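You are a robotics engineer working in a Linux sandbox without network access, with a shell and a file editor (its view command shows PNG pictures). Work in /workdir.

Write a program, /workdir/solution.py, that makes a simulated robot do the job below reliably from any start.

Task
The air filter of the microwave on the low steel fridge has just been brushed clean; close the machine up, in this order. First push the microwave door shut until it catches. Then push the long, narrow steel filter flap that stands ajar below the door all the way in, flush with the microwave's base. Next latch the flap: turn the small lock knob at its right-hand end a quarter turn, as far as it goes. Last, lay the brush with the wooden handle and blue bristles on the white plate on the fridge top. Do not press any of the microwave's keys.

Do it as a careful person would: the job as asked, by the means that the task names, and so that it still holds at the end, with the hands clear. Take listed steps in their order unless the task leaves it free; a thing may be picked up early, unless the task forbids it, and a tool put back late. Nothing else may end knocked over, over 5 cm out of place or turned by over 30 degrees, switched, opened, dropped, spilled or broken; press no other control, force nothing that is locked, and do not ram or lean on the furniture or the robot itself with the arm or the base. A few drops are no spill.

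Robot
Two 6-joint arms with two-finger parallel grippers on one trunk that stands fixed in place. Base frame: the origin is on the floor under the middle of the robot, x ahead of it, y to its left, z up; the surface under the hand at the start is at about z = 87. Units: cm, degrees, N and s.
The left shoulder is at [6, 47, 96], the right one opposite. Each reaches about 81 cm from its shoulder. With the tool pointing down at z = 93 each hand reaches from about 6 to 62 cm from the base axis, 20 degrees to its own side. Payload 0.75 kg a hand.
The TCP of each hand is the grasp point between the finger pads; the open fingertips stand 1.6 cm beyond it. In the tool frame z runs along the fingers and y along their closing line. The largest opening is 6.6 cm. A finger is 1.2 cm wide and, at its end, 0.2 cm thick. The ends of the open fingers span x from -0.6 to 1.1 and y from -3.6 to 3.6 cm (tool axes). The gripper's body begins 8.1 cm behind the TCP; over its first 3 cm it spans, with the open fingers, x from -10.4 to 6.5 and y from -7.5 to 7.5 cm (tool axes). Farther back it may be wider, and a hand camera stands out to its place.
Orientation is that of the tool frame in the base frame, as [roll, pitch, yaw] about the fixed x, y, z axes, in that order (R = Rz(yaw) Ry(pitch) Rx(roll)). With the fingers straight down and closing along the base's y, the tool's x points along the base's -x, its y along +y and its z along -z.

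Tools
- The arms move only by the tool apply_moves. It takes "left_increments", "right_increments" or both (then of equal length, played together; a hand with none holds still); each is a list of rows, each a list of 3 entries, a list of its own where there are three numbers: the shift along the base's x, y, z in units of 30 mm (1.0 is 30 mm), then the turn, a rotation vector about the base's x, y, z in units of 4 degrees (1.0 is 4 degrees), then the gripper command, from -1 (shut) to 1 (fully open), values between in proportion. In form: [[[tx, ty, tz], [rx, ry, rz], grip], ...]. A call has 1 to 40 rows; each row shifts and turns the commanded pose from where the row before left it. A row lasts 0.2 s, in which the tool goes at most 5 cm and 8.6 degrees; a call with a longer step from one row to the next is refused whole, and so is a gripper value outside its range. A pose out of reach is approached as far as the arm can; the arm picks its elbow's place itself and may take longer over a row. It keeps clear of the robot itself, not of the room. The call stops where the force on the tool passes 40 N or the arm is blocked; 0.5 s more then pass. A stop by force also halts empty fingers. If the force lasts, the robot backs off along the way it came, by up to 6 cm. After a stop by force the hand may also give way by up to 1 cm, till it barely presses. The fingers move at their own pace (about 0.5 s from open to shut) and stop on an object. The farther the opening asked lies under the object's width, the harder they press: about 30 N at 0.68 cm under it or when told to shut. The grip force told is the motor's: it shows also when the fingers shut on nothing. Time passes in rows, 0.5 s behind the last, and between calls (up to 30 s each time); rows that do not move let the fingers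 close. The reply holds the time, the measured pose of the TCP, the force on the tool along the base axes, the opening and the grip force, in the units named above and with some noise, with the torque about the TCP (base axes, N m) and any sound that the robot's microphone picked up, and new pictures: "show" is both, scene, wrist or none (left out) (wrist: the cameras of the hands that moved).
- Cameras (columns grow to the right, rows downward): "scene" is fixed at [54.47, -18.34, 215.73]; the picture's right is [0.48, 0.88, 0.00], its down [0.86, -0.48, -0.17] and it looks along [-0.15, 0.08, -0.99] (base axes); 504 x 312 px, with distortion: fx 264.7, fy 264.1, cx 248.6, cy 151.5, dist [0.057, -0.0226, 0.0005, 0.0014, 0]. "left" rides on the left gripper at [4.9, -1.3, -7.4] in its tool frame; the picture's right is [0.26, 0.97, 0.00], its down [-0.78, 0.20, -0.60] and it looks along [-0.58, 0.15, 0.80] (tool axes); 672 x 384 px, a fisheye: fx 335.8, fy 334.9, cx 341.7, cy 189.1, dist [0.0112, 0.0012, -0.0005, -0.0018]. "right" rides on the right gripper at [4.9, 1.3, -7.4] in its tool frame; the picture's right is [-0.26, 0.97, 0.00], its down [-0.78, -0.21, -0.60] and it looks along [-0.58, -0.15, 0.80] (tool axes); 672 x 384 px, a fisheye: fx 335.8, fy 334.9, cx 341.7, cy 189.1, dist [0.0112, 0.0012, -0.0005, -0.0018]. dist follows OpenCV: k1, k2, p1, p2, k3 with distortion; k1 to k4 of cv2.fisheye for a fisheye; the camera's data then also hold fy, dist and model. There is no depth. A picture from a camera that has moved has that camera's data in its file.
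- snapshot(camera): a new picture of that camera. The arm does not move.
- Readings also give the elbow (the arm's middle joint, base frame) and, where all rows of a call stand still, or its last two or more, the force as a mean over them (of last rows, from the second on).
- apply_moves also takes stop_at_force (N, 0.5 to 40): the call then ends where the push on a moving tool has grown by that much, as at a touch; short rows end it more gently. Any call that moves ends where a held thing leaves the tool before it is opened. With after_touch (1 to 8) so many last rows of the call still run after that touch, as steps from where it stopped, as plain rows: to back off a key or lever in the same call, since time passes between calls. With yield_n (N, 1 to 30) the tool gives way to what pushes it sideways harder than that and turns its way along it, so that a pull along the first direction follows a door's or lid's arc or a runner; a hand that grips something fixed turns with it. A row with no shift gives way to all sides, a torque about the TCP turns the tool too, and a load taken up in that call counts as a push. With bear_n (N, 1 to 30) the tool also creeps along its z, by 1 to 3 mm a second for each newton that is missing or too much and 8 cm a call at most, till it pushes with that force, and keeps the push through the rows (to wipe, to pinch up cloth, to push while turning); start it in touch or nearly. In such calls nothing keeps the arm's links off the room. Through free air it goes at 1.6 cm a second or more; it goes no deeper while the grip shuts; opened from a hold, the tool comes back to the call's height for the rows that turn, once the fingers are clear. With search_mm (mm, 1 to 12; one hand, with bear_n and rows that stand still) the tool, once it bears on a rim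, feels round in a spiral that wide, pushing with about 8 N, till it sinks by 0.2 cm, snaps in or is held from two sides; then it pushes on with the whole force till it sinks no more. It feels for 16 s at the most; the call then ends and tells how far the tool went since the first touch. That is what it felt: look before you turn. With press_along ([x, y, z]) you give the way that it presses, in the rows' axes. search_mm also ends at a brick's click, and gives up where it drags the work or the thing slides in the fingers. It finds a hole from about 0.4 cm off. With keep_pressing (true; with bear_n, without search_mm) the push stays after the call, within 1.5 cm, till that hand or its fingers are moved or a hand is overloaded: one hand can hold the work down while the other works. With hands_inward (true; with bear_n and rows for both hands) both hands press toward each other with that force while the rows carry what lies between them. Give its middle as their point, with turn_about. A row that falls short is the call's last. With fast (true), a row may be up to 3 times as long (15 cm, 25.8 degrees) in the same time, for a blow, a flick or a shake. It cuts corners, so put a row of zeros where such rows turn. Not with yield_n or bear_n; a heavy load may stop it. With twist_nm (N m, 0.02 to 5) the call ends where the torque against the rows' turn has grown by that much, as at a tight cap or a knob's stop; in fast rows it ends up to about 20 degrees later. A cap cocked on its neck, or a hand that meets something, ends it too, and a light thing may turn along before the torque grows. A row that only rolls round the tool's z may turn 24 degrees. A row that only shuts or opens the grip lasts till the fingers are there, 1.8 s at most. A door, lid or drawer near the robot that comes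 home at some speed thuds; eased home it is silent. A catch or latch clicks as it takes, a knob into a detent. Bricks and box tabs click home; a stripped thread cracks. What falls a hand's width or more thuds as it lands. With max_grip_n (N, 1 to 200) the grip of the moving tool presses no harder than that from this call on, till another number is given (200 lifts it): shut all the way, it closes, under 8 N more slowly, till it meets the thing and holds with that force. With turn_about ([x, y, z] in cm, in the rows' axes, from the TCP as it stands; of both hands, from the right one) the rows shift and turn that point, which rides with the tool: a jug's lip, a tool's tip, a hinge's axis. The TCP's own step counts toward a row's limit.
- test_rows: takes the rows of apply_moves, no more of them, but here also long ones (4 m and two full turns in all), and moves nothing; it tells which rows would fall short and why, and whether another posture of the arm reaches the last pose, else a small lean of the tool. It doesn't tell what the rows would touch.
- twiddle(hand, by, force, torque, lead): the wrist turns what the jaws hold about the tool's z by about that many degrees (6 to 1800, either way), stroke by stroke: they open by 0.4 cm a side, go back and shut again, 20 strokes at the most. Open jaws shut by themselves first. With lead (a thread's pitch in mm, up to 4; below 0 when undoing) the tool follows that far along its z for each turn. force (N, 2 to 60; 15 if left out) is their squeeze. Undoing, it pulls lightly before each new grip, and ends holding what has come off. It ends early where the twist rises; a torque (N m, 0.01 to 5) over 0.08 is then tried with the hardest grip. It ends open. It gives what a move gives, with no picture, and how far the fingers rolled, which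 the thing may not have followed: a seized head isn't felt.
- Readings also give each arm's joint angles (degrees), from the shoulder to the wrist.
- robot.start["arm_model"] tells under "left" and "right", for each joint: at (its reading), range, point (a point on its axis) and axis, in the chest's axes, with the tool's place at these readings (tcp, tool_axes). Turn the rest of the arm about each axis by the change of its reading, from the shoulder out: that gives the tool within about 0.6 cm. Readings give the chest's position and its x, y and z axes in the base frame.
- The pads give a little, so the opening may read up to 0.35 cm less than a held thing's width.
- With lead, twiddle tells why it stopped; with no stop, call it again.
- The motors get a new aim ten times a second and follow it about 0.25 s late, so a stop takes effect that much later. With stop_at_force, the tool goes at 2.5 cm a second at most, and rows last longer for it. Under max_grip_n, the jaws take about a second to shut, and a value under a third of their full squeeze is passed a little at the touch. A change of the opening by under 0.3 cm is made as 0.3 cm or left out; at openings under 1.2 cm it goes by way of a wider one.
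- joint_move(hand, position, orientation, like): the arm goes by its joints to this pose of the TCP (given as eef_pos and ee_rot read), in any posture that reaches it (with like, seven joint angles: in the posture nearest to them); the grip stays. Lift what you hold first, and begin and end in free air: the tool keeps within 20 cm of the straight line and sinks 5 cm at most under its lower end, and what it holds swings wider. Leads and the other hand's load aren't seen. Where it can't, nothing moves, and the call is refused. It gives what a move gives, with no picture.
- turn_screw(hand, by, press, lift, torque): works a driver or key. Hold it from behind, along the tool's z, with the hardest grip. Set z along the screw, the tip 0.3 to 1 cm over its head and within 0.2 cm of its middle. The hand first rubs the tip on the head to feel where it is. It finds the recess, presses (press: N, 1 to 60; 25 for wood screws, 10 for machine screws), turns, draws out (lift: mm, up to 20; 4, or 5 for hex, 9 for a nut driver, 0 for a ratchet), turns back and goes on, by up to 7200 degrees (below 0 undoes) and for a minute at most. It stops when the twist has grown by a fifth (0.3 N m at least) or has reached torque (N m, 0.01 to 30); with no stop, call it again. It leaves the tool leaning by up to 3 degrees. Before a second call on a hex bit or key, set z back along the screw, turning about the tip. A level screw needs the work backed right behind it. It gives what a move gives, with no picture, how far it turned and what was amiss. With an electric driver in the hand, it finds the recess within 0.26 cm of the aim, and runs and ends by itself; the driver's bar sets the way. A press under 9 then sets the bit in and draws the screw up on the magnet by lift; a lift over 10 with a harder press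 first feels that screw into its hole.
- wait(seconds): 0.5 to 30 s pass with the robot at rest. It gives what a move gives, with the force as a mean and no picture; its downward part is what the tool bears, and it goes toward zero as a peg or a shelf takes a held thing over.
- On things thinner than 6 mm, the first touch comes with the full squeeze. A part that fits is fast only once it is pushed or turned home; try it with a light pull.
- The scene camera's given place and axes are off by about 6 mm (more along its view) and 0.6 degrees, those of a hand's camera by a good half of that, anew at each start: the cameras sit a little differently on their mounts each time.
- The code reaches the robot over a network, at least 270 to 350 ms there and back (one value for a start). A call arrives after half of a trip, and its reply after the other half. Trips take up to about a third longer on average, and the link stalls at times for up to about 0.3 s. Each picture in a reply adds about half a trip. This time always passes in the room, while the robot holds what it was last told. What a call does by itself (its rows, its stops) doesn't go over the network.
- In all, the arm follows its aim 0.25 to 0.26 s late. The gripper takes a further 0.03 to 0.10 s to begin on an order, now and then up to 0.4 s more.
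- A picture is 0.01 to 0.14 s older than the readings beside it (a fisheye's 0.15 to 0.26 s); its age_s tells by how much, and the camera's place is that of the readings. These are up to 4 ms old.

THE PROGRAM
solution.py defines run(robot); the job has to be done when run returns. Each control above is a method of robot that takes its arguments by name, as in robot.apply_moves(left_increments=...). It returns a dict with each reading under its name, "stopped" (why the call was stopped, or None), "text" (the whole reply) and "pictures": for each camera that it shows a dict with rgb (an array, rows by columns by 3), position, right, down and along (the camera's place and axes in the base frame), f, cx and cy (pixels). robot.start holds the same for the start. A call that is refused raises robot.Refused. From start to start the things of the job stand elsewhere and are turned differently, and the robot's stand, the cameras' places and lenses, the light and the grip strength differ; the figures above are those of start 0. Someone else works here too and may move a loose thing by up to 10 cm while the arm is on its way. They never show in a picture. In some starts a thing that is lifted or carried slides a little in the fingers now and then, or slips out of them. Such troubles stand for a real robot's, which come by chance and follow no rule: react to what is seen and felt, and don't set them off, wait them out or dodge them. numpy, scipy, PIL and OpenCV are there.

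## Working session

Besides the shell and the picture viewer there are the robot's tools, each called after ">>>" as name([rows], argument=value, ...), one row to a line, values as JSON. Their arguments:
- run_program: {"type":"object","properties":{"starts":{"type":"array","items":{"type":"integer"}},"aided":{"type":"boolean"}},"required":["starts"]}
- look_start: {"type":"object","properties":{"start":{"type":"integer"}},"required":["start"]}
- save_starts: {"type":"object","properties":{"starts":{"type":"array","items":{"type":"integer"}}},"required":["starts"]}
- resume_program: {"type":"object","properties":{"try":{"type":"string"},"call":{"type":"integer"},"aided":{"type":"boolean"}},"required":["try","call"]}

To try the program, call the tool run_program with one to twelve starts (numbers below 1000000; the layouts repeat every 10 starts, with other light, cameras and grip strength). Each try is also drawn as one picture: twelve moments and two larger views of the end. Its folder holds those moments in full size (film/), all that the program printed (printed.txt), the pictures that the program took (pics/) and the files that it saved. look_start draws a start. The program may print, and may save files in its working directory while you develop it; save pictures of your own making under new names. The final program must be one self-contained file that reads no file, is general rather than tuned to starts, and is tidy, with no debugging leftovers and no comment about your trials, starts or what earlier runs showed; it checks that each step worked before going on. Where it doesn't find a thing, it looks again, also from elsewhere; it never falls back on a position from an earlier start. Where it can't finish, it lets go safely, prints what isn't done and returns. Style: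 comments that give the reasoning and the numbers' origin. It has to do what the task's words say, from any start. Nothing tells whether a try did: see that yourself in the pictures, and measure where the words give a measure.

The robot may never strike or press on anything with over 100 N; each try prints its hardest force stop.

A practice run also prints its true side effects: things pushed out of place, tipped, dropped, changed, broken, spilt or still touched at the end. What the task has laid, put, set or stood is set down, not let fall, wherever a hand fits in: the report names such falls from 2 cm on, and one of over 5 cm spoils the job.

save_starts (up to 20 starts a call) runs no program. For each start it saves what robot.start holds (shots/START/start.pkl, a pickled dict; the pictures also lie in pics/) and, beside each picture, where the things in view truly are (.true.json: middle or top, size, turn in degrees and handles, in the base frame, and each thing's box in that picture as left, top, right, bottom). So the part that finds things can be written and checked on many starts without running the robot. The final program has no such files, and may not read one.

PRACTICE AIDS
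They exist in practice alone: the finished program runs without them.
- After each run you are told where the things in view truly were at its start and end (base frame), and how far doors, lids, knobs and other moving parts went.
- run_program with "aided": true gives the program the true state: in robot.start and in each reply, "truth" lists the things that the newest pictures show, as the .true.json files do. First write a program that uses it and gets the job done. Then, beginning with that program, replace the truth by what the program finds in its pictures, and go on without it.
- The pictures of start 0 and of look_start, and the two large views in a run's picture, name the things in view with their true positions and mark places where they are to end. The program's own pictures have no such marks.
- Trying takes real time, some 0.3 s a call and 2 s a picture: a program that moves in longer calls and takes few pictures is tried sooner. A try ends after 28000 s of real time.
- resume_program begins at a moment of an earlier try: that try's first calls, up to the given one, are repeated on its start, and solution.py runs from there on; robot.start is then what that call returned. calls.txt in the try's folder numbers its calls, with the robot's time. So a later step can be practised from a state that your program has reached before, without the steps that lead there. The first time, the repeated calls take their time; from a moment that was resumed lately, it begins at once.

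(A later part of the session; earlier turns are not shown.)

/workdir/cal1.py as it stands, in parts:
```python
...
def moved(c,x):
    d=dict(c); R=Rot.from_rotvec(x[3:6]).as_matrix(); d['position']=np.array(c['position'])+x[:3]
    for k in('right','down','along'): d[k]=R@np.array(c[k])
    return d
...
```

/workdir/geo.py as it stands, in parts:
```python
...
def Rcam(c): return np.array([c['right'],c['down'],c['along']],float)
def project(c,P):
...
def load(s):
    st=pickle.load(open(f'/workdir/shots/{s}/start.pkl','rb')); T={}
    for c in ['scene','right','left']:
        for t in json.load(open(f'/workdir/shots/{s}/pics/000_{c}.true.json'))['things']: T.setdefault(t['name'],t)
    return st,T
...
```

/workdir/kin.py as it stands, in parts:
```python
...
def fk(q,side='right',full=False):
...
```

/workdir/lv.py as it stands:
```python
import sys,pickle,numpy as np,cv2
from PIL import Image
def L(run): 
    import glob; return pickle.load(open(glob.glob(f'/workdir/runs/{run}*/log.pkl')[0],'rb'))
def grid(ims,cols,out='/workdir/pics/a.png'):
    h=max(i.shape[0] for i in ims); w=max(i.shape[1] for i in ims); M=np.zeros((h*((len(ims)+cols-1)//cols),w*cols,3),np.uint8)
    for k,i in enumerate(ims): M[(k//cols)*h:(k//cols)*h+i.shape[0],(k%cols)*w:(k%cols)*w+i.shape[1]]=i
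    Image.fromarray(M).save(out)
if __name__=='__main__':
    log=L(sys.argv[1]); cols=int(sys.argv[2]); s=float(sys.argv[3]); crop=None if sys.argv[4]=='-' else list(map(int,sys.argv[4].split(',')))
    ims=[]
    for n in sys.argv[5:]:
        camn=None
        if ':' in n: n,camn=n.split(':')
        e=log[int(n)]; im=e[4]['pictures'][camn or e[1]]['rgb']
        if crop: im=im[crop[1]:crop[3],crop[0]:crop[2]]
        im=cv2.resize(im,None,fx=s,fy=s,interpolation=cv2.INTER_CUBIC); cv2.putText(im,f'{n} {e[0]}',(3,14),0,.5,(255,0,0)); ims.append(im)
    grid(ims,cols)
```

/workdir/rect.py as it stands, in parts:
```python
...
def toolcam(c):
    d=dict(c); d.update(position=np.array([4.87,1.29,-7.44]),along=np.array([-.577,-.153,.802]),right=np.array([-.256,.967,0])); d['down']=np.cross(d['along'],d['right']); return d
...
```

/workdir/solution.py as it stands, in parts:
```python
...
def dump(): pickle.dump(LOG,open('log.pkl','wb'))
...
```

```bash
cd /workdir && for f in e2.py e3.py e4.py e5.py; do echo "## $f"; cat $f; done; python3 -c "
from geo import *
st,T=load(0)
print(st['arm_model'])
for k,v in T.items(): print(k,v)
print(st.keys())
"; nproc; free -g
```

```text
## e2.py
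def tipgo(a,tip,R,**kw): return a.go(np.array(tip)-1.6*R[:,2],R,**kw)
def run(robot):
    a=Arm(robot,'right'); l=Arm(robot,'left')
    H=np.array(T(robot.start,'microwave door')['pivot']); F=np.array(T(robot.start,'air filter flap')['pivot'])
    a.go([22,-22,112],aim(35,10),tag='look',show='wrist')
    def door(ang,r,z,out): return H+rot('z',-ang)@np.array([-1.35-out,-r,z-87])
    def flap(ang,r,z,out): return F+rot('z',-ang)@np.array([-0.2-out,-r,z-87])
    l.go(l.P+[-9,0,0],grip=-0.9,tag='back')
    R=aim(25,-15)
    tipgo(l,door(20,30,105,8),R,tag='pre',show='both')
    for ang,out in[(20,1),(12,0),(5,0),(2,0),(0,0),(0,-.5),(0,-1),(0,-1.5)]:
        tipgo(l,door(ang,30,105,out),R,step=1.2,tag=f'door{ang} {out}',show='wrist' if ang<3 else 'none'); print('   ',[x for x in l.r['text'].split('\n') if 'sound' in x or 'hear' in x or 'click' in x], l.pos+1.6*l.ori[:,2]-H)
    tipgo(l,door(0,30,105,12),R,tag='off',show='both')
    l.go([22,42,116],aim(70,0),tag='park')
    R=aim(50,15)
    tipgo(a,flap(15,46,95,5),R,grip=-0.9,tag='pre',show='wrist')
    tipgo(a,flap(15,46,88.9,2.5),R,tag='pre',show='wrist')
    tipgo(a,flap(8,46,88.9,0),R,step=1.2,tag='f8',show='wrist')
    R=aim(38,15)
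    for ang,out in[(4,0),(1,0),(0,-.3),(0,-.8)]:
        tipgo(a,flap(ang,46,88.9,out),R,step=1.2,tag=f'flap{ang} {out}',show='both'); print('   ',[x for x in a.r['text'].split('\n') if 'sound' in x or 'hear' in x or 'click' in x], a.pos+1.6*a.ori[:,2]-F)
    tipgo(a,flap(0,47,92,7),aim(45,15),tag='off',show='both')
    K=flap(0,51.3,88.6,0.6)
    for al,phi,d,g in[(45,0,5,1),(45,20,5,1),(45,20,2.5,0.2),(45,40,2.5,0.2)]:
        R=rot('x',phi)@aim(al); tipgo(a,K-d*R[:,2],R,grip=g,hold=2,tag=f'k{al} {phi} {d}',show='both')
    dump()
## e3.py
def run(robot):
    a=Arm(robot,'right'); l=Arm(robot,'left')
    H=np.array(T(robot.start,'microwave door')['pivot']); F=np.array(T(robot.start,'air filter flap')['pivot'])
    def door(ang,r,z,out): return H+rot('z',-ang)@np.array([-1.35-out,-r,z-87])
    def flap(ang,r,z,out): return F+rot('z',-ang)@np.array([-0.2-out,-r,z-87])
    K=flap(0,51.3,88.6,0.6)
    a.go([24,-20,110],aim(50,10),tag='look',show='wrist')
    l.go(l.P+[-9,0,0],grip=-0.9,tag='back')
    R=aim(25,-15)
    tipgo(l,door(20,30,105,8),R,tag='pre')
    tipgo(l,door(20,30,105,0),R,step=2,tag='pre')
    tipgo(l,door(0,30,105,-.5),R,step=1.2,tag='door'); print(l.r.keys())
    tipgo(l,door(0,30,105,12),R,tag='off')
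    l.go([22,42,116],aim(70,0),tag='park')
    R=aim(45,10)
    tipgo(a,flap(15,48,95,5),R,grip=-0.9,tag='pre')
    tipgo(a,flap(15,48,88.5,2.5),R,tag='pre')
    tipgo(a,flap(6,48,88.5,0),R,step=1.2,tag='f6')
    R=aim(38,15)
    tipgo(a,flap(6,51.3,88.6,2),R,tag='side',show='wrist')
    for ang,out in[(2,1),(1,1),(0,1),(0,.5),(0,0)]:
        tipgo(a,flap(ang,51.3,88.6,out),R,step=.8,tag=f'flap{ang} {out}',show='wrist'); print('   ',a.pos+a.ori@[.5,0,1.5]-F)
        if a.r['stopped']: break
    tipgo(a,K+[-9,0,4],aim(45,10),grip=1,tag='off',show='wrist')
    for d,R in[([-9,2,8],aim(35,0)),([-8,3,15],aim(25,0)),([-10,2,22],aim(30,0)),([-6,-5,5],aim(42,30)),([-5,-7,4],aim(42,55)),([-3,-8,3],aim(42,75)),([-5,-7,4],aim(42,55)),([-6,1,3],aim(42,0)),([-6,6,4],aim(42,0))]:
        tipgo(a,K+d,R,hold=1,tag='view',show='wrist')
    dump()
## e4.py
def run(robot):
    a=Arm(robot,'right'); l=Arm(robot,'left')
    a.go([24,-20,112],aim(50,10),tag='look')
    l.go(l.P+[-9,0,0],tag='back')
    l.go([17,14,104],aim(35,-90),tag='l')
    a.go([30,-10,112],aim(0,20),grip=0,tag='a'); l.go(tag='side',show='wrist')
    a.go([30,-10,112],aim(0,20,80),tag='a'); l.go(tag='top',show='wrist')
    a.go([22,-6,112],aim(0,80,0),tag='a'); l.go(tag='front',show='wrist')
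    a.go([24,-10,104],aim(90,0,0),tag='a'); l.go(tag='down',show='wrist')
    dump()
## e5.py
def run(robot):
    a=Arm(robot,'right')
    a.report=lambda tag: LOG.append((tag,a.side,a.P.copy(),a.R.copy(),a.r))
    a.go([24,-20,110],aim(50,10),tag='look')
    a.go([40,-16,96],aim(30,0),tag='w')
    for i in range(3): a.go(hold=8,tag='hold')
    for ax in(0,2,1):
        for s in[1]*5+[-1]*9+[1]*7:
            d=np.zeros(3); d[ax]=.3*s; a.go(a.P+d,tag=f'{ax} {s}')
    for k in range(2):
        a.go(a.P+[-3,0,3-6*k],tag='away')
        rows=[]; last=0
        for amp in(1,-.85,.7,-.55,.4,-.25,.1,0):
            rows.append([list(np.array([1,.3,1])*(amp-last)/3),[0,0,0],1]); last=amp
        a.r=robot.apply_moves(right_increments=rows); a.report('dither')
    dump()
{'left': {'at': [-0.1, -19.31, 0.0, 90.79, 0.09, 108.97, -0.25], 'range': [[-175.0, 175.0], [-104.0, 70.0], [0.0, 0.0], [2.0, 178.0], [-175.0, 175.0], [-105.0, 126.0], [-175.0, 175.0]], 'point': [[6.0, 47.0, -4.81], [6.0, 47.0, 0.0], [6.0, 47.0, 0.0], [1.7, 46.99, 30.28], [20.67, 47.03, 36.63], [30.15, 47.04, 39.81], [30.07, 47.03, 29.34]], 'axis': [[0.0, 0.0, -1.0], [-0.0017, 1.0, 0.0], [0.0, 0.0, 0.0], [-0.0017, 1.0, 0.0], [-0.9482, -0.0016, -0.3176], [-0.0012, 1.0, -0.0015], [0.0079, 0.0015, 1.0]], 'slides': [False, False, False, False, False, False, False], 'tcp': [30.0, 47.01, 19.84], 'tool_axes': [[-1.0, 0.0023, 0.0071], [0.0023, 1.0, -0.0015], [-0.0071, -0.0015, -1.0]]}, 'right': {'at': [49.15, 2.71, 0.0, 66.78, 0.12, 111.11, 49.1], 'range': [[-175.0, 175.0], [-104.0, 70.0], [0.0, 0.0], [2.0, 178.0], [-175.0, 175.0], [-105.0, 126.0], [-175.0, 175.0]], 'point': [[6.0, -47.0, -4.8], [6.0, -47.0, 0.0], [6.0, -47.0, 0.0], [10.82, -41.43, 29.68], [23.07, -27.26, 36.69], [29.2, -20.17, 40.2], [29.11, -20.24, 29.72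]], 'axis': [[0.0, 0.0, 1.0], [-0.7564, 0.6541, 0.0], [0.0, 0.0, 0.0], [-0.7564, 0.6541, 0.0], [0.6126, 0.7085, 0.3504], [-0.7569, 0.6535, 0.0019], [-0.0083, -0.0066, -0.9999]], 'slides': [False, False, False, False, False, False, False], 'tcp': [29.04, -20.3, 20.22], 'tool_axes': [[-1.0, -0.0008, 0.0075], [-0.0009, 1.0, -0.0066], [-0.0075, -0.0066, -1.0]]}}
microwave door {'name': 'microwave door', 'centre': [37.5, 20.7, 107.2], 'handles': [[25.8, 5.3, 105.5]], 'moves': 'turns', 'axis': [0.0, 0.0, -1.0], 'pivot': [45.1, 41.1, 87.0], 'now': 20.0, 'shut_open': [0.0, 105.0], 'box': [257, 90, 382, 137]}
air filter flap {'name': 'air filter flap', 'centre': [39.8, 15.0, 88.6], 'handles': [[32.4, -9.0, 88.6]], 'moves': 'turns', 'axis': [0.0, 0.0, -1.0], 'pivot': [46.6, 40.3, 87.0], 'now': 15.0, 'shut_open': [0.0, 60.0], 'box': [240, 129, 321, 151]}
filter lock knob {'name': 'filter lock knob', 'centre': [32.8, -9.1, 88.7], 'handles': [[32.5, -9.0, 88.6]], 'moves': 'turns', 'axis': [-0.97, 0.26, 0.0], 'pivot': [33.1, -9.2, 88.6], 'now': 90.0, 'shut_open': [0.0, 90.0]}
pastry brush {'name': 'pastry brush', 'centre': [44.7, -24.8, 87.6], 'size': [20.6, 3.6, 1.1], 'yaw': 60.0, 'tilt': 0, 'foot_top_z': [87.0, 88.1], 'handles': [[42.7, -28.1, 87.5]], 'box': [204, 182, 247, 190]}
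side plate {'name': 'side plate', 'centre': [67.2, -33.7, 88.0], 'size': [20.0, 19.7, 2.0], 'yaw': 167.0, 'tilt': 0, 'foot_top_z': [87.0, 89.0], 'box': [209, 216, 253, 262]}
number one key {'name': 'number one key', 'centre': [44.0, -7.5, 113.1], 'handles': [[43.7, -7.5, 113.1]], 'moves': 'slides', 'axis': [1.0, 0.0, 0.0], 'now': -0.0, 'shut_open': [0.0, 0.2]}
number three key {'name': 'number three key', 'centre': [44.0, -7.5, 109.6], 'handles': [[43.7, -7.5, 109.6]], 'moves': 'slides', 'axis': [1.0, 0.0, 0.0], 'now': -0.0, 'shut_open': [0.0, 0.2]}
defrost key {'name': 'defrost key', 'centre': [44.0, -5.2, 113.8], 'handles': [[43.7, -5.2, 113.8]], 'moves': 'slides', 'axis': [1.0, 0.0, 0.0], 'now': -0.0, 'shut_open': [0.0, 0.2]}
half power key {'name': 'half power key', 'centre': [44.0, -5.2, 111.8], 'handles': [[43.7, -5.2, 111.8]], 'moves': 'slides', 'axis': [1.0, 0.0, 0.0], 'now': -0.0, 'shut_open': [0.0, 0.2]}
medium power key {'name': 'medium power key', 'centre': [44.0, -5.2, 109.7], 'handles': [[43.7, -5.2, 109.7]], 'moves': 'slides', 'axis': [1.0, 0.0, 0.0], 'now': -0.0, 'shut_open': [0.0, 0.2]}
ten more seconds key {'name': 'ten more seconds key', 'centre': [44.0, -8.6, 96.2], 'handles': [[43.7, -8.6, 96.2]], 'moves': 'slides', 'axis': [1.0, 0.0, 0.0], 'now': -0.0, 'shut_open': [0.0, 0.2]}
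double portion key {'name': 'double portion key', 'centre': [44.0, -5.2, 96.2], 'handles': [[43.7, -5.2, 96.2]], 'moves': 'slides', 'axis': [1.0, 0.0, 0.0], 'now': -0.0, 'shut_open': [0.0, 0.2]}
dict_keys(['stopped', 'text', 'time_s', 'left_eef_pos', 'left_ee_rot', 'left_force', 'left_torque', 'left_grip_width', 'left_finger_force', 'left_joint angles', 'left_elbow', 'right_eef_pos', 'right_ee_rot', 'right_force', 'right_torque', 'right_grip_width', 'right_finger_force', 'right_joint angles', 'right_elbow', 'chest position', 'chest axes', 'pictures', 'arm_model'])
2
               total        used        free      shared  buff/cache   available
Mem:               3           0           3           0           0           3
Swap:              0           0           0
```

View /workdir/runs/004_start5/film.png

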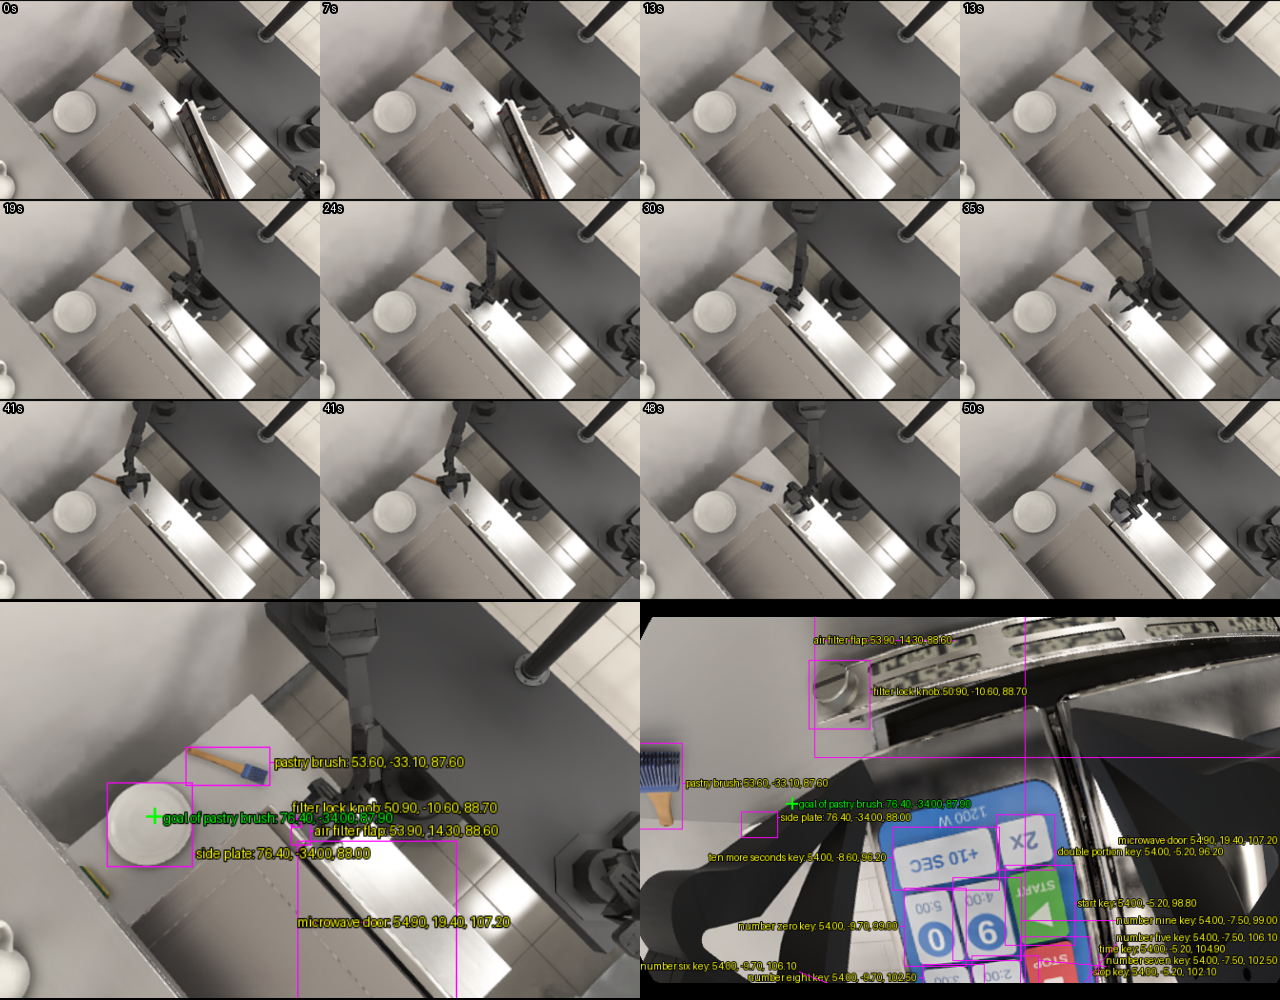

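```bash
cd /workdir && python3 -c "
from lv import *
for r in ['002','003','004','005','006']:
    print(r,[(i,e[0],e[4][e[1]+'_grip_width']) for i,e in enumerate(L(r)) if 'right' in e[4]['pictures']])
"; python3 lv.py 004 3 0.7 - 0 10 11 12 13 14 15 16 17 18 19 20 
```

```text
002 [(2, 'b', 6.6), (3, 'c', 6.6), (4, 'd', 6.6), (5, 'e', 2.34), (6, 'f', 0.0), (7, 'g', 6.58), (8, 'h', 6.58)]
003 [(0, 'look', 6.61), (13, 'pre', 0.29), (14, 'pre', 0.29), (15, 'f8', 0.29), (16, 'flap4 0', 0.29), (17, 'flap1 0', 0.31), (18, 'flap0 -0.3', 0.4), (19, 'flap0 -0.8', 0.31), (20, 'off', 0.29), (21, 'k45 0 5', 6.59), (22, 'k45 20 5', 6.59), (23, 'k45 20 2.5', 4.0), (24, 'k45 40 2.5', 4.0)]
004 [(0, 'look', 6.6), (10, 'side', 0.39), (11, 'flap2 1', 0.39), (12, 'flap1 1', 0.39), (13, 'flap0 1', 0.21), (14, 'off', 6.6), (15, 'view', 6.6), (16, 'view', 6.6), (17, 'view', 6.6), (18, 'view', 6.6), (19, 'view', 6.6), (20, 'view', 6.6), (21, 'view', 6.6), (22, 'view', 6.6), (23, 'view', 6.6)]
005 []
006 []
```

View /workdir/pics/a.png

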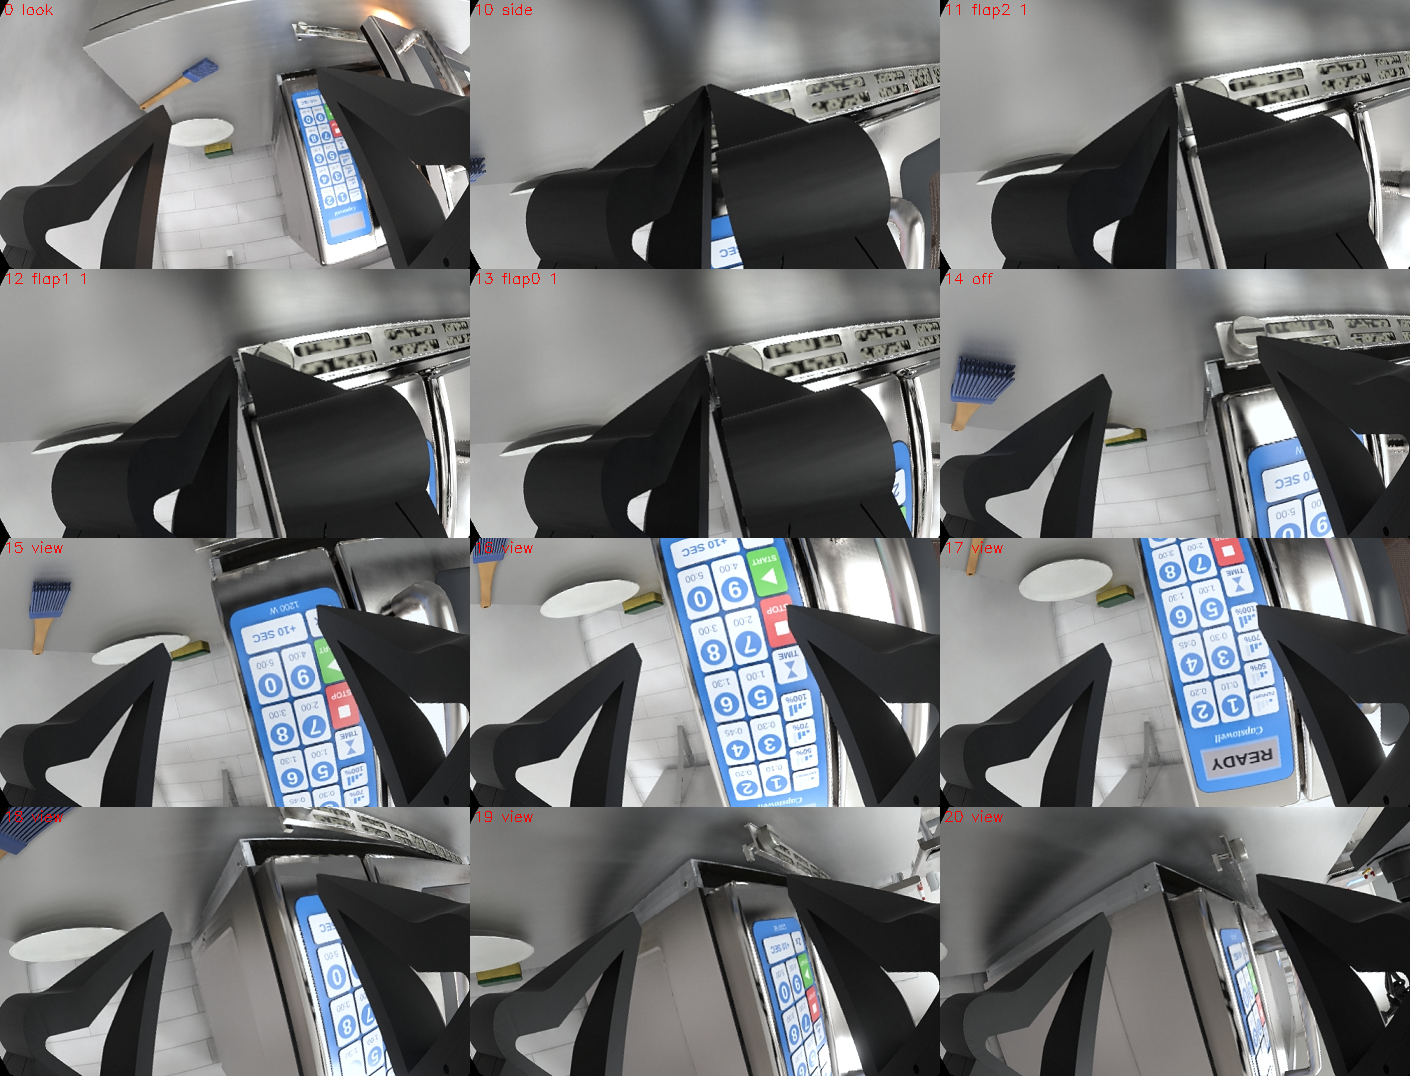

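```bash
cd /workdir && python3 -c "
from lv import *
from rect import *
lg=L('004'); ims=[lg[i][4]['pictures']['right']['rgb'] for i in (0,14,15,16,17,18,21,22,23)]
mx=np.max(ims,0); c=toolcam(lg[0][4]['pictures']['right'])
g=lambda im:(255*(im/255.)**.6).astype(np.uint8)
a=cv2.resize(g(mx)[60:260,160:600],None,fx=3,fy=3,interpolation=cv2.INTER_CUBIC)
for p in [(.86,3.3,1.6),(-.17,3.3,1.6),(.86,-3.3,1.6),(-.17,-3.3,1.6)]:
    u,v=project(c,p)[0]; cv2.circle(a,(int((u-160)*3+1),int((v-60)*3+1)),2,(255,0,0),-1)
b=cv2.resize(g(ims[3])[60:260,160:600],None,fx=3,fy=3,interpolation=cv2.INTER_CUBIC)
grid([a,b],1)
"
```

```text
(no output)
```

View /workdir/pics/a.png

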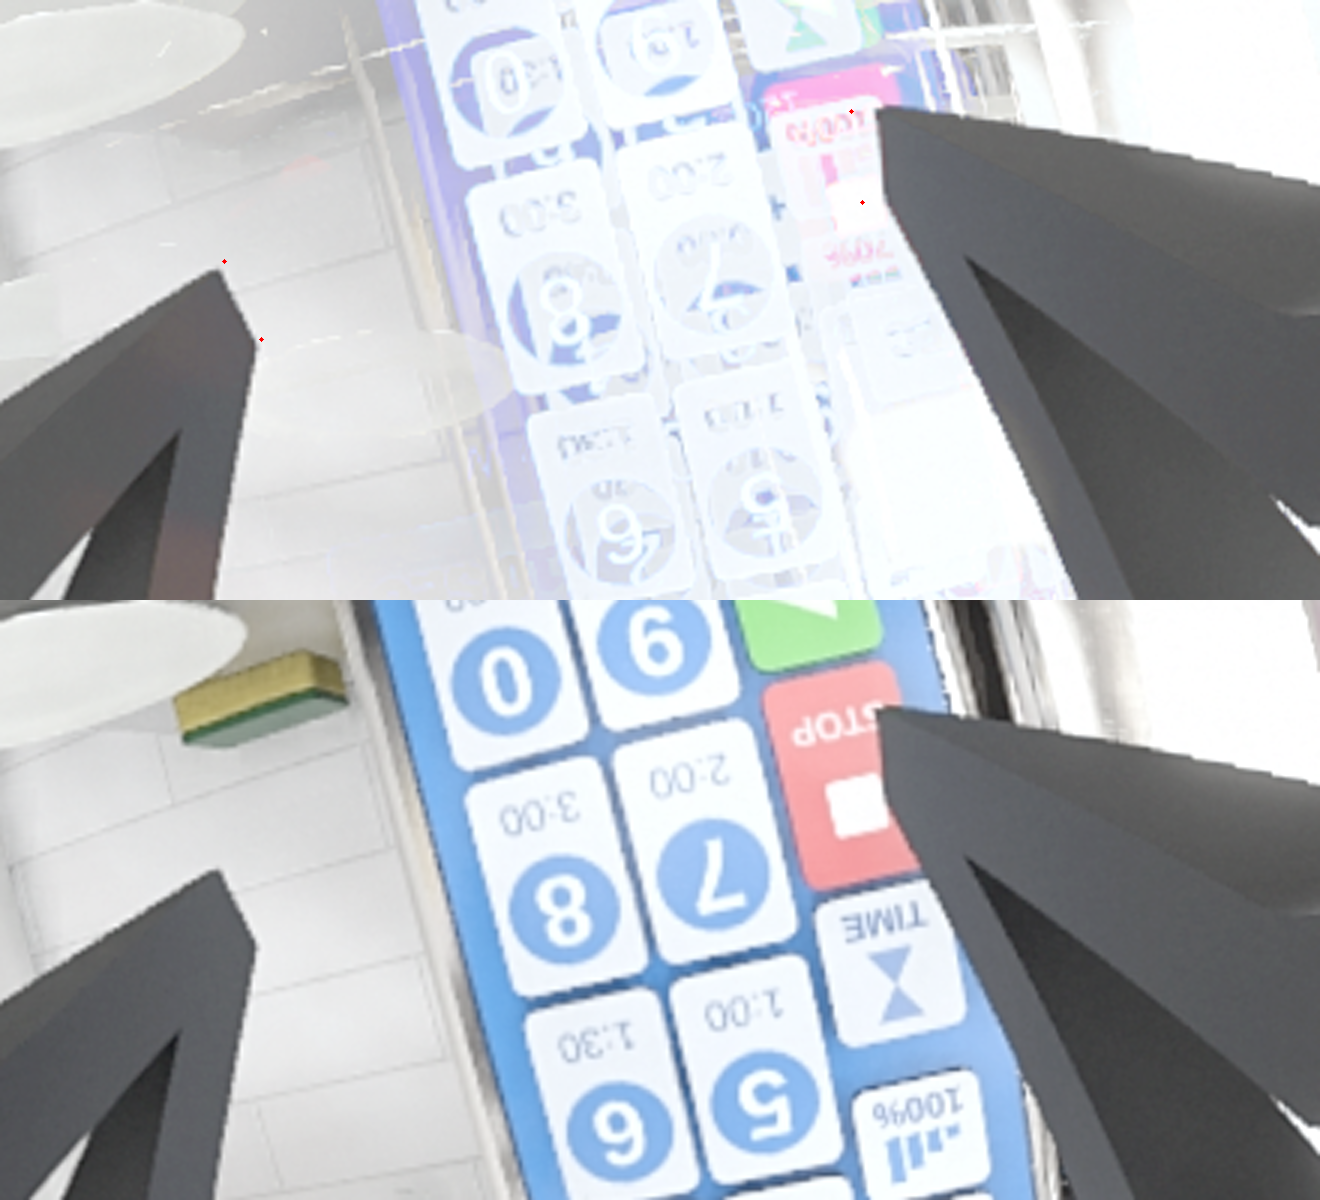

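```bash
cd /workdir && cat > jo.py <<'E'
from cal1 import *
from kin import fk
C=pickle.load(open('cams.pkl','rb'))
for runs in(['002','004'],['003']):
    D=[]
    for run in runs:
        lg=L(run)
        for (r,n),c in C.items():
            if r==run: D.append((r,n,np.array(lg[n][4]['right_joint angles']),c,lg[n][4]))
    def res(x):
        out=[]
        for r,n,q,c,rep in D:
            q2=q.copy(); q2[[0,1,3,4,5,6]]+=x[:6]
            P0,R0=fk(q); P,R=fk(q2); c0=rep['pictures']['right']
            m=R0.T@(np.array(c0['position'])-P0); A=Rcam(c0)@R0
            pos=P+R@(m+x[6:9]); ax=A@R.T
            w=Rot.from_matrix(Rcam(c).T@ax).as_rotvec(degrees=True)
            K=np.array([53.9 if r!='003' else 48.9,-8,100])
            # error at the keypad
            e=Rcam(c).T@ax@(K-pos)+c['position']-K
            out.append(np.r_[e,w*.3])
        return np.array(out)
    s=least_squares(lambda x:np.r_[res(x).ravel(),x[:6]*.02,x[6:9]*.3],np.zeros(9),loss='soft_l1',f_scale=.2)
    print(runs,s.x)
    for d,e in zip(D,res(s.x)): print(d[0],d[1],d[2],e[:3],e[3:]/.3)
E
python3 jo.py
```

```text
['002', '004'] [-1.46  1.38 -2.14  2.34  1.37  1.8  -0.13 -0.23 -0.12]
002 2 [ 54.7   4.    0.  103.6 -21.8  48.4  45.9] [-1.22 -1.05  0.04] [ 0.11 -0.03 -2.77]
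002 3 [ 54.8  11.2   0.  106.2 -32.2  36.7  56.3] [-0.25 -0.15  0.05] [ 0.52 -0.45  1.51]
002 4 [ 57.9  17.    0.  105.3 -48.3  38.7  81.1] [-0.03  0.38  0.03] [0.15 1.99 6.06]
002 7 [ 69.1   9.2   0.  119.8 -80.4  48.2 115.6] [ 0.83 -0.08  0.72] [-0.72  4.68 -2.14]
002 8 [ 75.7  -9.    0.  129.3 -98.7  54.8 118.6] [0.16 0.   0.68] [-0.74  1.59 -0.78]
004 0 [ 77.8 -19.8   0.  111.2 -37.3  75.2  72.7] [ 0.26 -0.56  1.63] [ 0.08  2.97 -1.14]
004 15 [ 58.3  22.6   0.   90.4 -63.1  51.3  93.1] [ 0.04  0.07 -0.29] [ 0.23 -0.77  1.91]
004 16 [ 59.8  22.6   0.   85.5 -71.1  56.   93.7] [-0.12  0.07 -0.33] [0.18 0.96 1.42]
004 17 [ 60.7  18.    0.   76.8 -58.   63.3  76.6] [-0.06  0.09 -0.13] [0.06 1.32 0.66]
004 22 [ 52.8  27.7   0.   88.  -56.2  45.8  86.5] [-0.02  0.12 -0.11] [-0.44  2.06  3.31]
004 23 [ 56.2  34.5   0.   74.3 -51.6  52.5  81.9] [0.21 0.01 0.01] [0.23 0.17 0.41]
['003'] [-0.19 -1.43  0.31  2.49  3.16 -0.31 -0.41  0.45  1.26]
003 0 [ 90.7 -25.9   0.  119.5 -54.6  79.7  86.9] [ 0.13  0.04 -0.03] [ 0.47  1.58 -1.77]
003 21 [ 57.2  20.6   0.   97.9 -51.5  46.9  88.9] [-0.05  0.01  0.03] [-0.56  0.23  3.81]
```

```bash
mkdir -p /workdir/src && cd /workdir/src && cat > a_base.py <<'E'
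import cv2
import numpy as np
from scipy.ndimage import map_coordinates
from scipy.optimize import least_squares
from scipy.spatial.transform import Rotation


class GiveUp(Exception):
    """A step cannot be done; the text tells why."""


# ---------------------------------------------------------------- geometry

def rot(axis, degrees):
    return Rotation.from_euler(axis, degrees, degrees=True).as_matrix()


def from_rotvec(degrees):
    return Rotation.from_rotvec(degrees, degrees=True).as_matrix()


def to_rotvec(matrix):
    return Rotation.from_matrix(matrix).as_rotvec(degrees=True)


def aim(pitch, heading=0.0, roll=0.0):
    """Tool axes with the fingers `pitch` below level and the hand camera underneath."""
    return rot('z', heading) @ rot('y', 90 + pitch) @ rot('z', roll)


def between(a, b, step, turn):
    """Poses on the straight way from pose a (left out) to pose b, `step` cm or `turn` degrees apart."""
    shift, swing = b[0] - a[0], to_rotvec(b[1] @ a[1].T)
    n = int(np.ceil(max(np.linalg.norm(shift) / step, np.linalg.norm(swing) / turn, 1e-6)))
    return [(a[0] + shift * k / n, from_rotvec(swing * k / n) @ a[1]) for k in range(1, n + 1)]


class View:
    """A picture, its lens, and the camera's place and axes (columns: right, down, along)."""

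    def __init__(self, picture, place=None, axes=None):
        self.picture = picture
        self.rgb = np.asarray(picture['rgb'])
        self.place = np.array(picture['position'], float) if place is None else place
        self.axes = np.array([picture[k] for k in ('right', 'down', 'along')], float).T if axes is None else axes
        self.focal = np.array([picture['f'], picture.get('fy', picture['f'])])
        self.centre = np.array([picture['cx'], picture['cy']])
        self.dist = np.array(picture.get('dist', [0.0] * 5), float)
        self.fisheye = picture.get('model') == 'fisheye'

    def stretch(self, angle):
        return 1 + sum(k * angle ** (2 * n + 2) for n, k in enumerate(self.dist))

    def project(self, points):
        x, y, z = np.moveaxis((np.asarray(points, float) - self.place) @ self.axes, -1, 0)
        if self.fisheye:
            r = np.hypot(x, y) + 1e-9
            angle = np.arctan2(r, z)
            flat = [c / r * angle * self.stretch(angle) for c in (x, y)]
        else:
            k1, k2, p1, p2, k3 = self.dist
            x, y = x / z, y / z
            r2 = x * x + y * y
            k = 1 + k1 * r2 + k2 * r2 ** 2 + k3 * r2 ** 3
            flat = [x * k + 2 * p1 * x * y + p2 * (r2 + 2 * x * x), y * k + p1 * (r2 + 2 * y * y) + 2 * p2 * x * y]
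        return np.stack(flat, -1) * self.focal + self.centre

    def rays(self, pixels):
        flat = (np.atleast_2d(np.asarray(pixels, float)) - self.centre) / self.focal
        if self.fisheye:
            angle = r = np.linalg.norm(flat, axis=1) + 1e-9
            for _ in range(6):
                angle = r / self.stretch(angle)
            rays = np.c_[flat * (np.sin(angle) / r)[:, None], np.cos(angle)]
        else:
            rays = np.c_[cv2.undistortPoints(flat[:, None], np.eye(3), self.dist)[:, 0], np.ones(len(flat))]
        return rays / np.linalg.norm(rays, axis=1)[:, None] @ self.axes.T

    def on_level(self, pixels, z):
        rays = self.rays(pixels)
        return self.place + rays * ((z - self.place[2]) / rays[:, 2])[:, None]

    def sample(self, points, image=None):
        """What the picture shows at a two-dimensional array of points; black outside its frame."""
        pixels = self.project(points).astype(np.float32)
        image = self.rgb if image is None else image
        return cv2.remap(image.astype(np.float32), pixels[..., 0], pixels[..., 1], cv2.INTER_LINEAR)


# ---------------------------------------------------------------- arms

class Arm:
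    """One arm, moved in the coordinates of its own readings.

    Friction makes each joint stop short of its command: by `sag`, plus `band` in the way it last
    moved. Both are tracked by a small Kalman filter and added to every command, which brings the
    tool to about a millimetre of its goal instead of a centimetre.
    """

    JOINTS = [0, 1, 3, 4, 5, 6]  # entry 2 of the readings is no joint

    def __init__(self, robot, side):
        self.robot, self.side, self.reply = robot, side, robot.start
        model = robot.start['arm_model'][side]
        chest, chest_axes = np.array(robot.start['chest position']), np.array(robot.start['chest axes']).T
        self.zero, self.range, points, axes = (np.array(model[k], float)[self.JOINTS]
                                               for k in ('at', 'range', 'point', 'axis'))
        self.points = chest + points @ chest_axes.T
        self.axes = axes / np.linalg.norm(axes, axis=1)[:, None] @ chest_axes.T
        self.tool = chest + chest_axes @ model['tcp'], from_rotvec(to_rotvec(chest_axes @ np.array(model['tool_axes']).T))
        self.command = self.pose
        self.opening = self.read('grip_width')
        # First guesses in degrees, from the shoulder out; the filter refines them as the arm moves.
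        self.lag = np.array([[0, 0, -0.8, 0, 0, 0], [0.2, 1.2, 0.5, 0.25, 0.4, 0.3]], float).T
        self.lag_cov = np.array([np.diag([0.7, 0.25 * band]) ** 2 for band in self.lag[:, 1]])

    def read(self, name):
        return np.array(self.reply[f'{self.side}_{name}'], float)

    @property
    def pose(self):
        return self.read('eef_pos'), rot('xyz', self.read('ee_rot'))

    @property
    def joints(self):
        """The angles that fit the pose: finer than the joint readings, which are rounded to 0.1 degrees."""
        return self.solve(self.pose, self.read('joint angles')[self.JOINTS])[0]

    def chain(self, joints):
        """The tool's pose, and each joint's point and axis, at these angles."""
        turn, shift, points, axes = np.eye(3), np.zeros(3), [], []
        for point, axis, angle in zip(self.points, self.axes, joints - self.zero):
            points.append(turn @ point + shift)
            axes.append(turn @ axis)
            turn = turn @ from_rotvec(axis * angle)
            shift = points[-1] - turn @ point
        return (turn @ self.tool[0] + shift, turn @ self.tool[1]), np.array(points), np.array(axes)

    def solve(self, pose, near):
        """Joint angles for a pose by damped Newton steps, and whether they reach it."""
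        joints = near
        for _ in range(40):
            (place, turn), points, axes = self.chain(joints)
            miss = np.r_[pose[0] - place, 0.3 * to_rotvec(pose[1] @ turn.T)]
            if np.linalg.norm(miss) < 0.002:
                break
            slope = np.c_[np.radians(np.cross(axes, place - points)), 0.3 * axes].T
            step = np.linalg.solve(slope.T @ slope + 1e-4 * np.eye(6), slope.T @ miss)
            joints = np.clip(joints + step / max(1, np.abs(step).max() / 15), *(self.range + [3, -3]).T)
        return joints, np.linalg.norm(miss) < 0.05

    def move(self, *goals, opening=None, step=3.0, turn=7.0, rest=0, free=True, **options):
        """Go through the poses in straight lines, `step` cm a row. `free`: nothing is touched on the way."""
        if opening is not None:
            self.opening = opening
        before = joints = self.joints
        commanded = self.solve(self.command, joints)[0]
        last, path, way = self.pose, [self.command], np.zeros(6)
        for goal in goals:
            for pose in between(last, goal, step, turn):
                ahead, reached = self.solve(pose, joints)
                if not reached:
                    raise GiveUp(f'the {self.side} arm cannot reach {np.round(pose[0])}')
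                moving = np.abs(ahead - joints) > 0.02
                way = np.where(moving, np.sign(ahead - joints), way)
                commanded = np.where(moving, ahead + self.lag[:, 0] + way * self.lag[:, 1], commanded)
                joints = np.where(moving, ahead, joints)
                path += between(path[-1], self.chain(commanded)[0], 4.5, 8.0)
            last = goal
        path += [path[-1]] * (rest if goals else max(rest, 1))
        grip = float(np.clip(self.opening / 3.3 - 1, -1, 1))
        rows = [[((b[0] - a[0]) / 3).tolist(), (to_rotvec(b[1] @ a[1].T) / 4).tolist(), grip]
                for a, b in zip(path, path[1:])]
        self.command = path[-1]
        for k in range(0, len(rows), 40):
            self.reply = self.robot.apply_moves(**{f'{self.side}_increments': rows[k:k + 40]}, **options)
            if self.reply['stopped']:
                self.command = self.pose  # a stop makes the measured pose the commanded one
                return self.reply
        if free and goals:
            self.learn(commanded - self.joints, way, self.joints - before)
        return self.reply

    def learn(self, lags, ways, travels):
        for j, (lag, way, travel) in enumerate(zip(lags, ways, np.abs(travels))):
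            self.lag_cov[j, 0, 0] += (0.01 * np.abs(travels).max()) ** 2 + 0.03 ** 2
            sense = np.array([1, way])
            surprise = lag - sense @ self.lag[j]
            # A joint that stuck tells only that its lag is at least this large.
            if way and (travel > 0.05 or surprise * way > 0):
                spread = self.lag_cov[j] @ sense
                gain = spread / (sense @ spread + 0.04 ** 2)
                self.lag[j] += gain * surprise
                self.lag_cov[j] -= np.outer(gain, spread)

    def settle(self, goal, within=0.1, **options):
        """Move to a pose in free air and correct what is left."""
        for _ in range(5):
            self.move(goal, **options)
            if np.linalg.norm(self.pose[0] - goal[0]) < within:
                break

    def snapshot(self):
        self.reply = self.robot.snapshot(camera=self.side)
        return self.reply['pictures'][self.side]
E
cat > dev.py <<'E'


# ---- development only
import pickle, sys
np.set_printoptions(precision=2, suppress=True, linewidth=170)
LOG = []
TAG = ['']
def tag(t): TAG[0] = t
def things(r):
    t = r.get('truth', [])
    return t['things'] if isinstance(t, dict) else t
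def T(r, name):
    for t in things(r):
        if t['name'] == name: return t
class Spy:
    def __init__(s, robot):
        s.robot = robot; s.start = robot.start; s.Refused = robot.Refused; s.last = robot.start
        LOG.append(('start', 'start', {}, robot.start))
    def __getattr__(s, name):
        def call(**kw):
            r = getattr(s.robot, name)(**kw); s.last = r
            f = sys._getframe(1); names = []
            while f and f.f_code.co_name != 'run': names.append(f.f_code.co_name); f = f.f_back
            LOG.append((TAG[0] + ' ' + '/'.join(reversed(names)), name, kw, r)); return r
        return call
_run = run
def run(robot):
    try: _run(Spy(robot))
    finally: pickle.dump(LOG, open('log.pkl', 'wb'))
E
cat > x1.py <<'E'
def run(robot):
    a=Arm(robot,'right'); l=Arm(robot,'left')
    H=np.array(T(robot.start,'microwave door')['pivot']); O=H-[1.15,52.1,-1.6]
    def go(P,R,**kw):
        g=(np.array(P,float),R); e=[]
        for i in range(3):
            a.move(g,**kw); e.append(np.linalg.norm(a.pose[0]-g[0]))
            if e[-1]<.1: break
        print(np.array(e),a.lag.T.ravel(),a.reply['stopped'] or '')
        r=robot.snapshot(camera='right')
    go([22,-22,112],aim(35,27))
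    l.move((l.pose[0]+[-9,0,0],l.pose[1]),opening=.3)
    R=aim(25,-15)
    def door(ang,out): return H+rot('z',-ang)@np.array([-1.35-out,-30,18])-1.6*R[:,2],R
    l.move(door(20,8)); l.move(door(20,0),door(10,0),door(5,0),step=2,free=False)
    for ang in(3,1.5,0,-1,-2):
        r=l.move(door(ang,0),free=False); print(ang,r.get('heard'),r['left_force'])
        if r.get('heard'): break
    l.move(door(0,12)); l.move((np.array([22.,42,116]),aim(70,0)))
    print(robot.snapshot(camera='scene').keys())
    for d,p,h,r in[([-14,-2,20],30,15,0),([-9,0,14],35,10,0),([-6,2,12],35,0,0),([-6,2,12],35,0,-30),([-7,1,10],37,0,0),([-12,2,10],30,0,0),([-12,2,10],30,0,-30),([-8,-5,14],40,35,0),([-8,6,16],35,-15,0),([-10,0,24],50,10,0),([-6,2,20],20,0,0),([-6,2,12],35,0,0),([-18,-6,10],30,20,0),([-4,-14,16],40,50,0),([-6,2,12],35,0,0)]:
        go(O+d,aim(p,h,r))
E
cat a_base.py x1.py dev.py > ../solution.py; python3 -c "
import sys; sys.path.insert(0,'..')
from a_base import *
import kin,os
print(np.abs(aim(30,20,10)-kin.aim(30,20,10)).max())
"
```

```text
1.6653345369377348e-16
```

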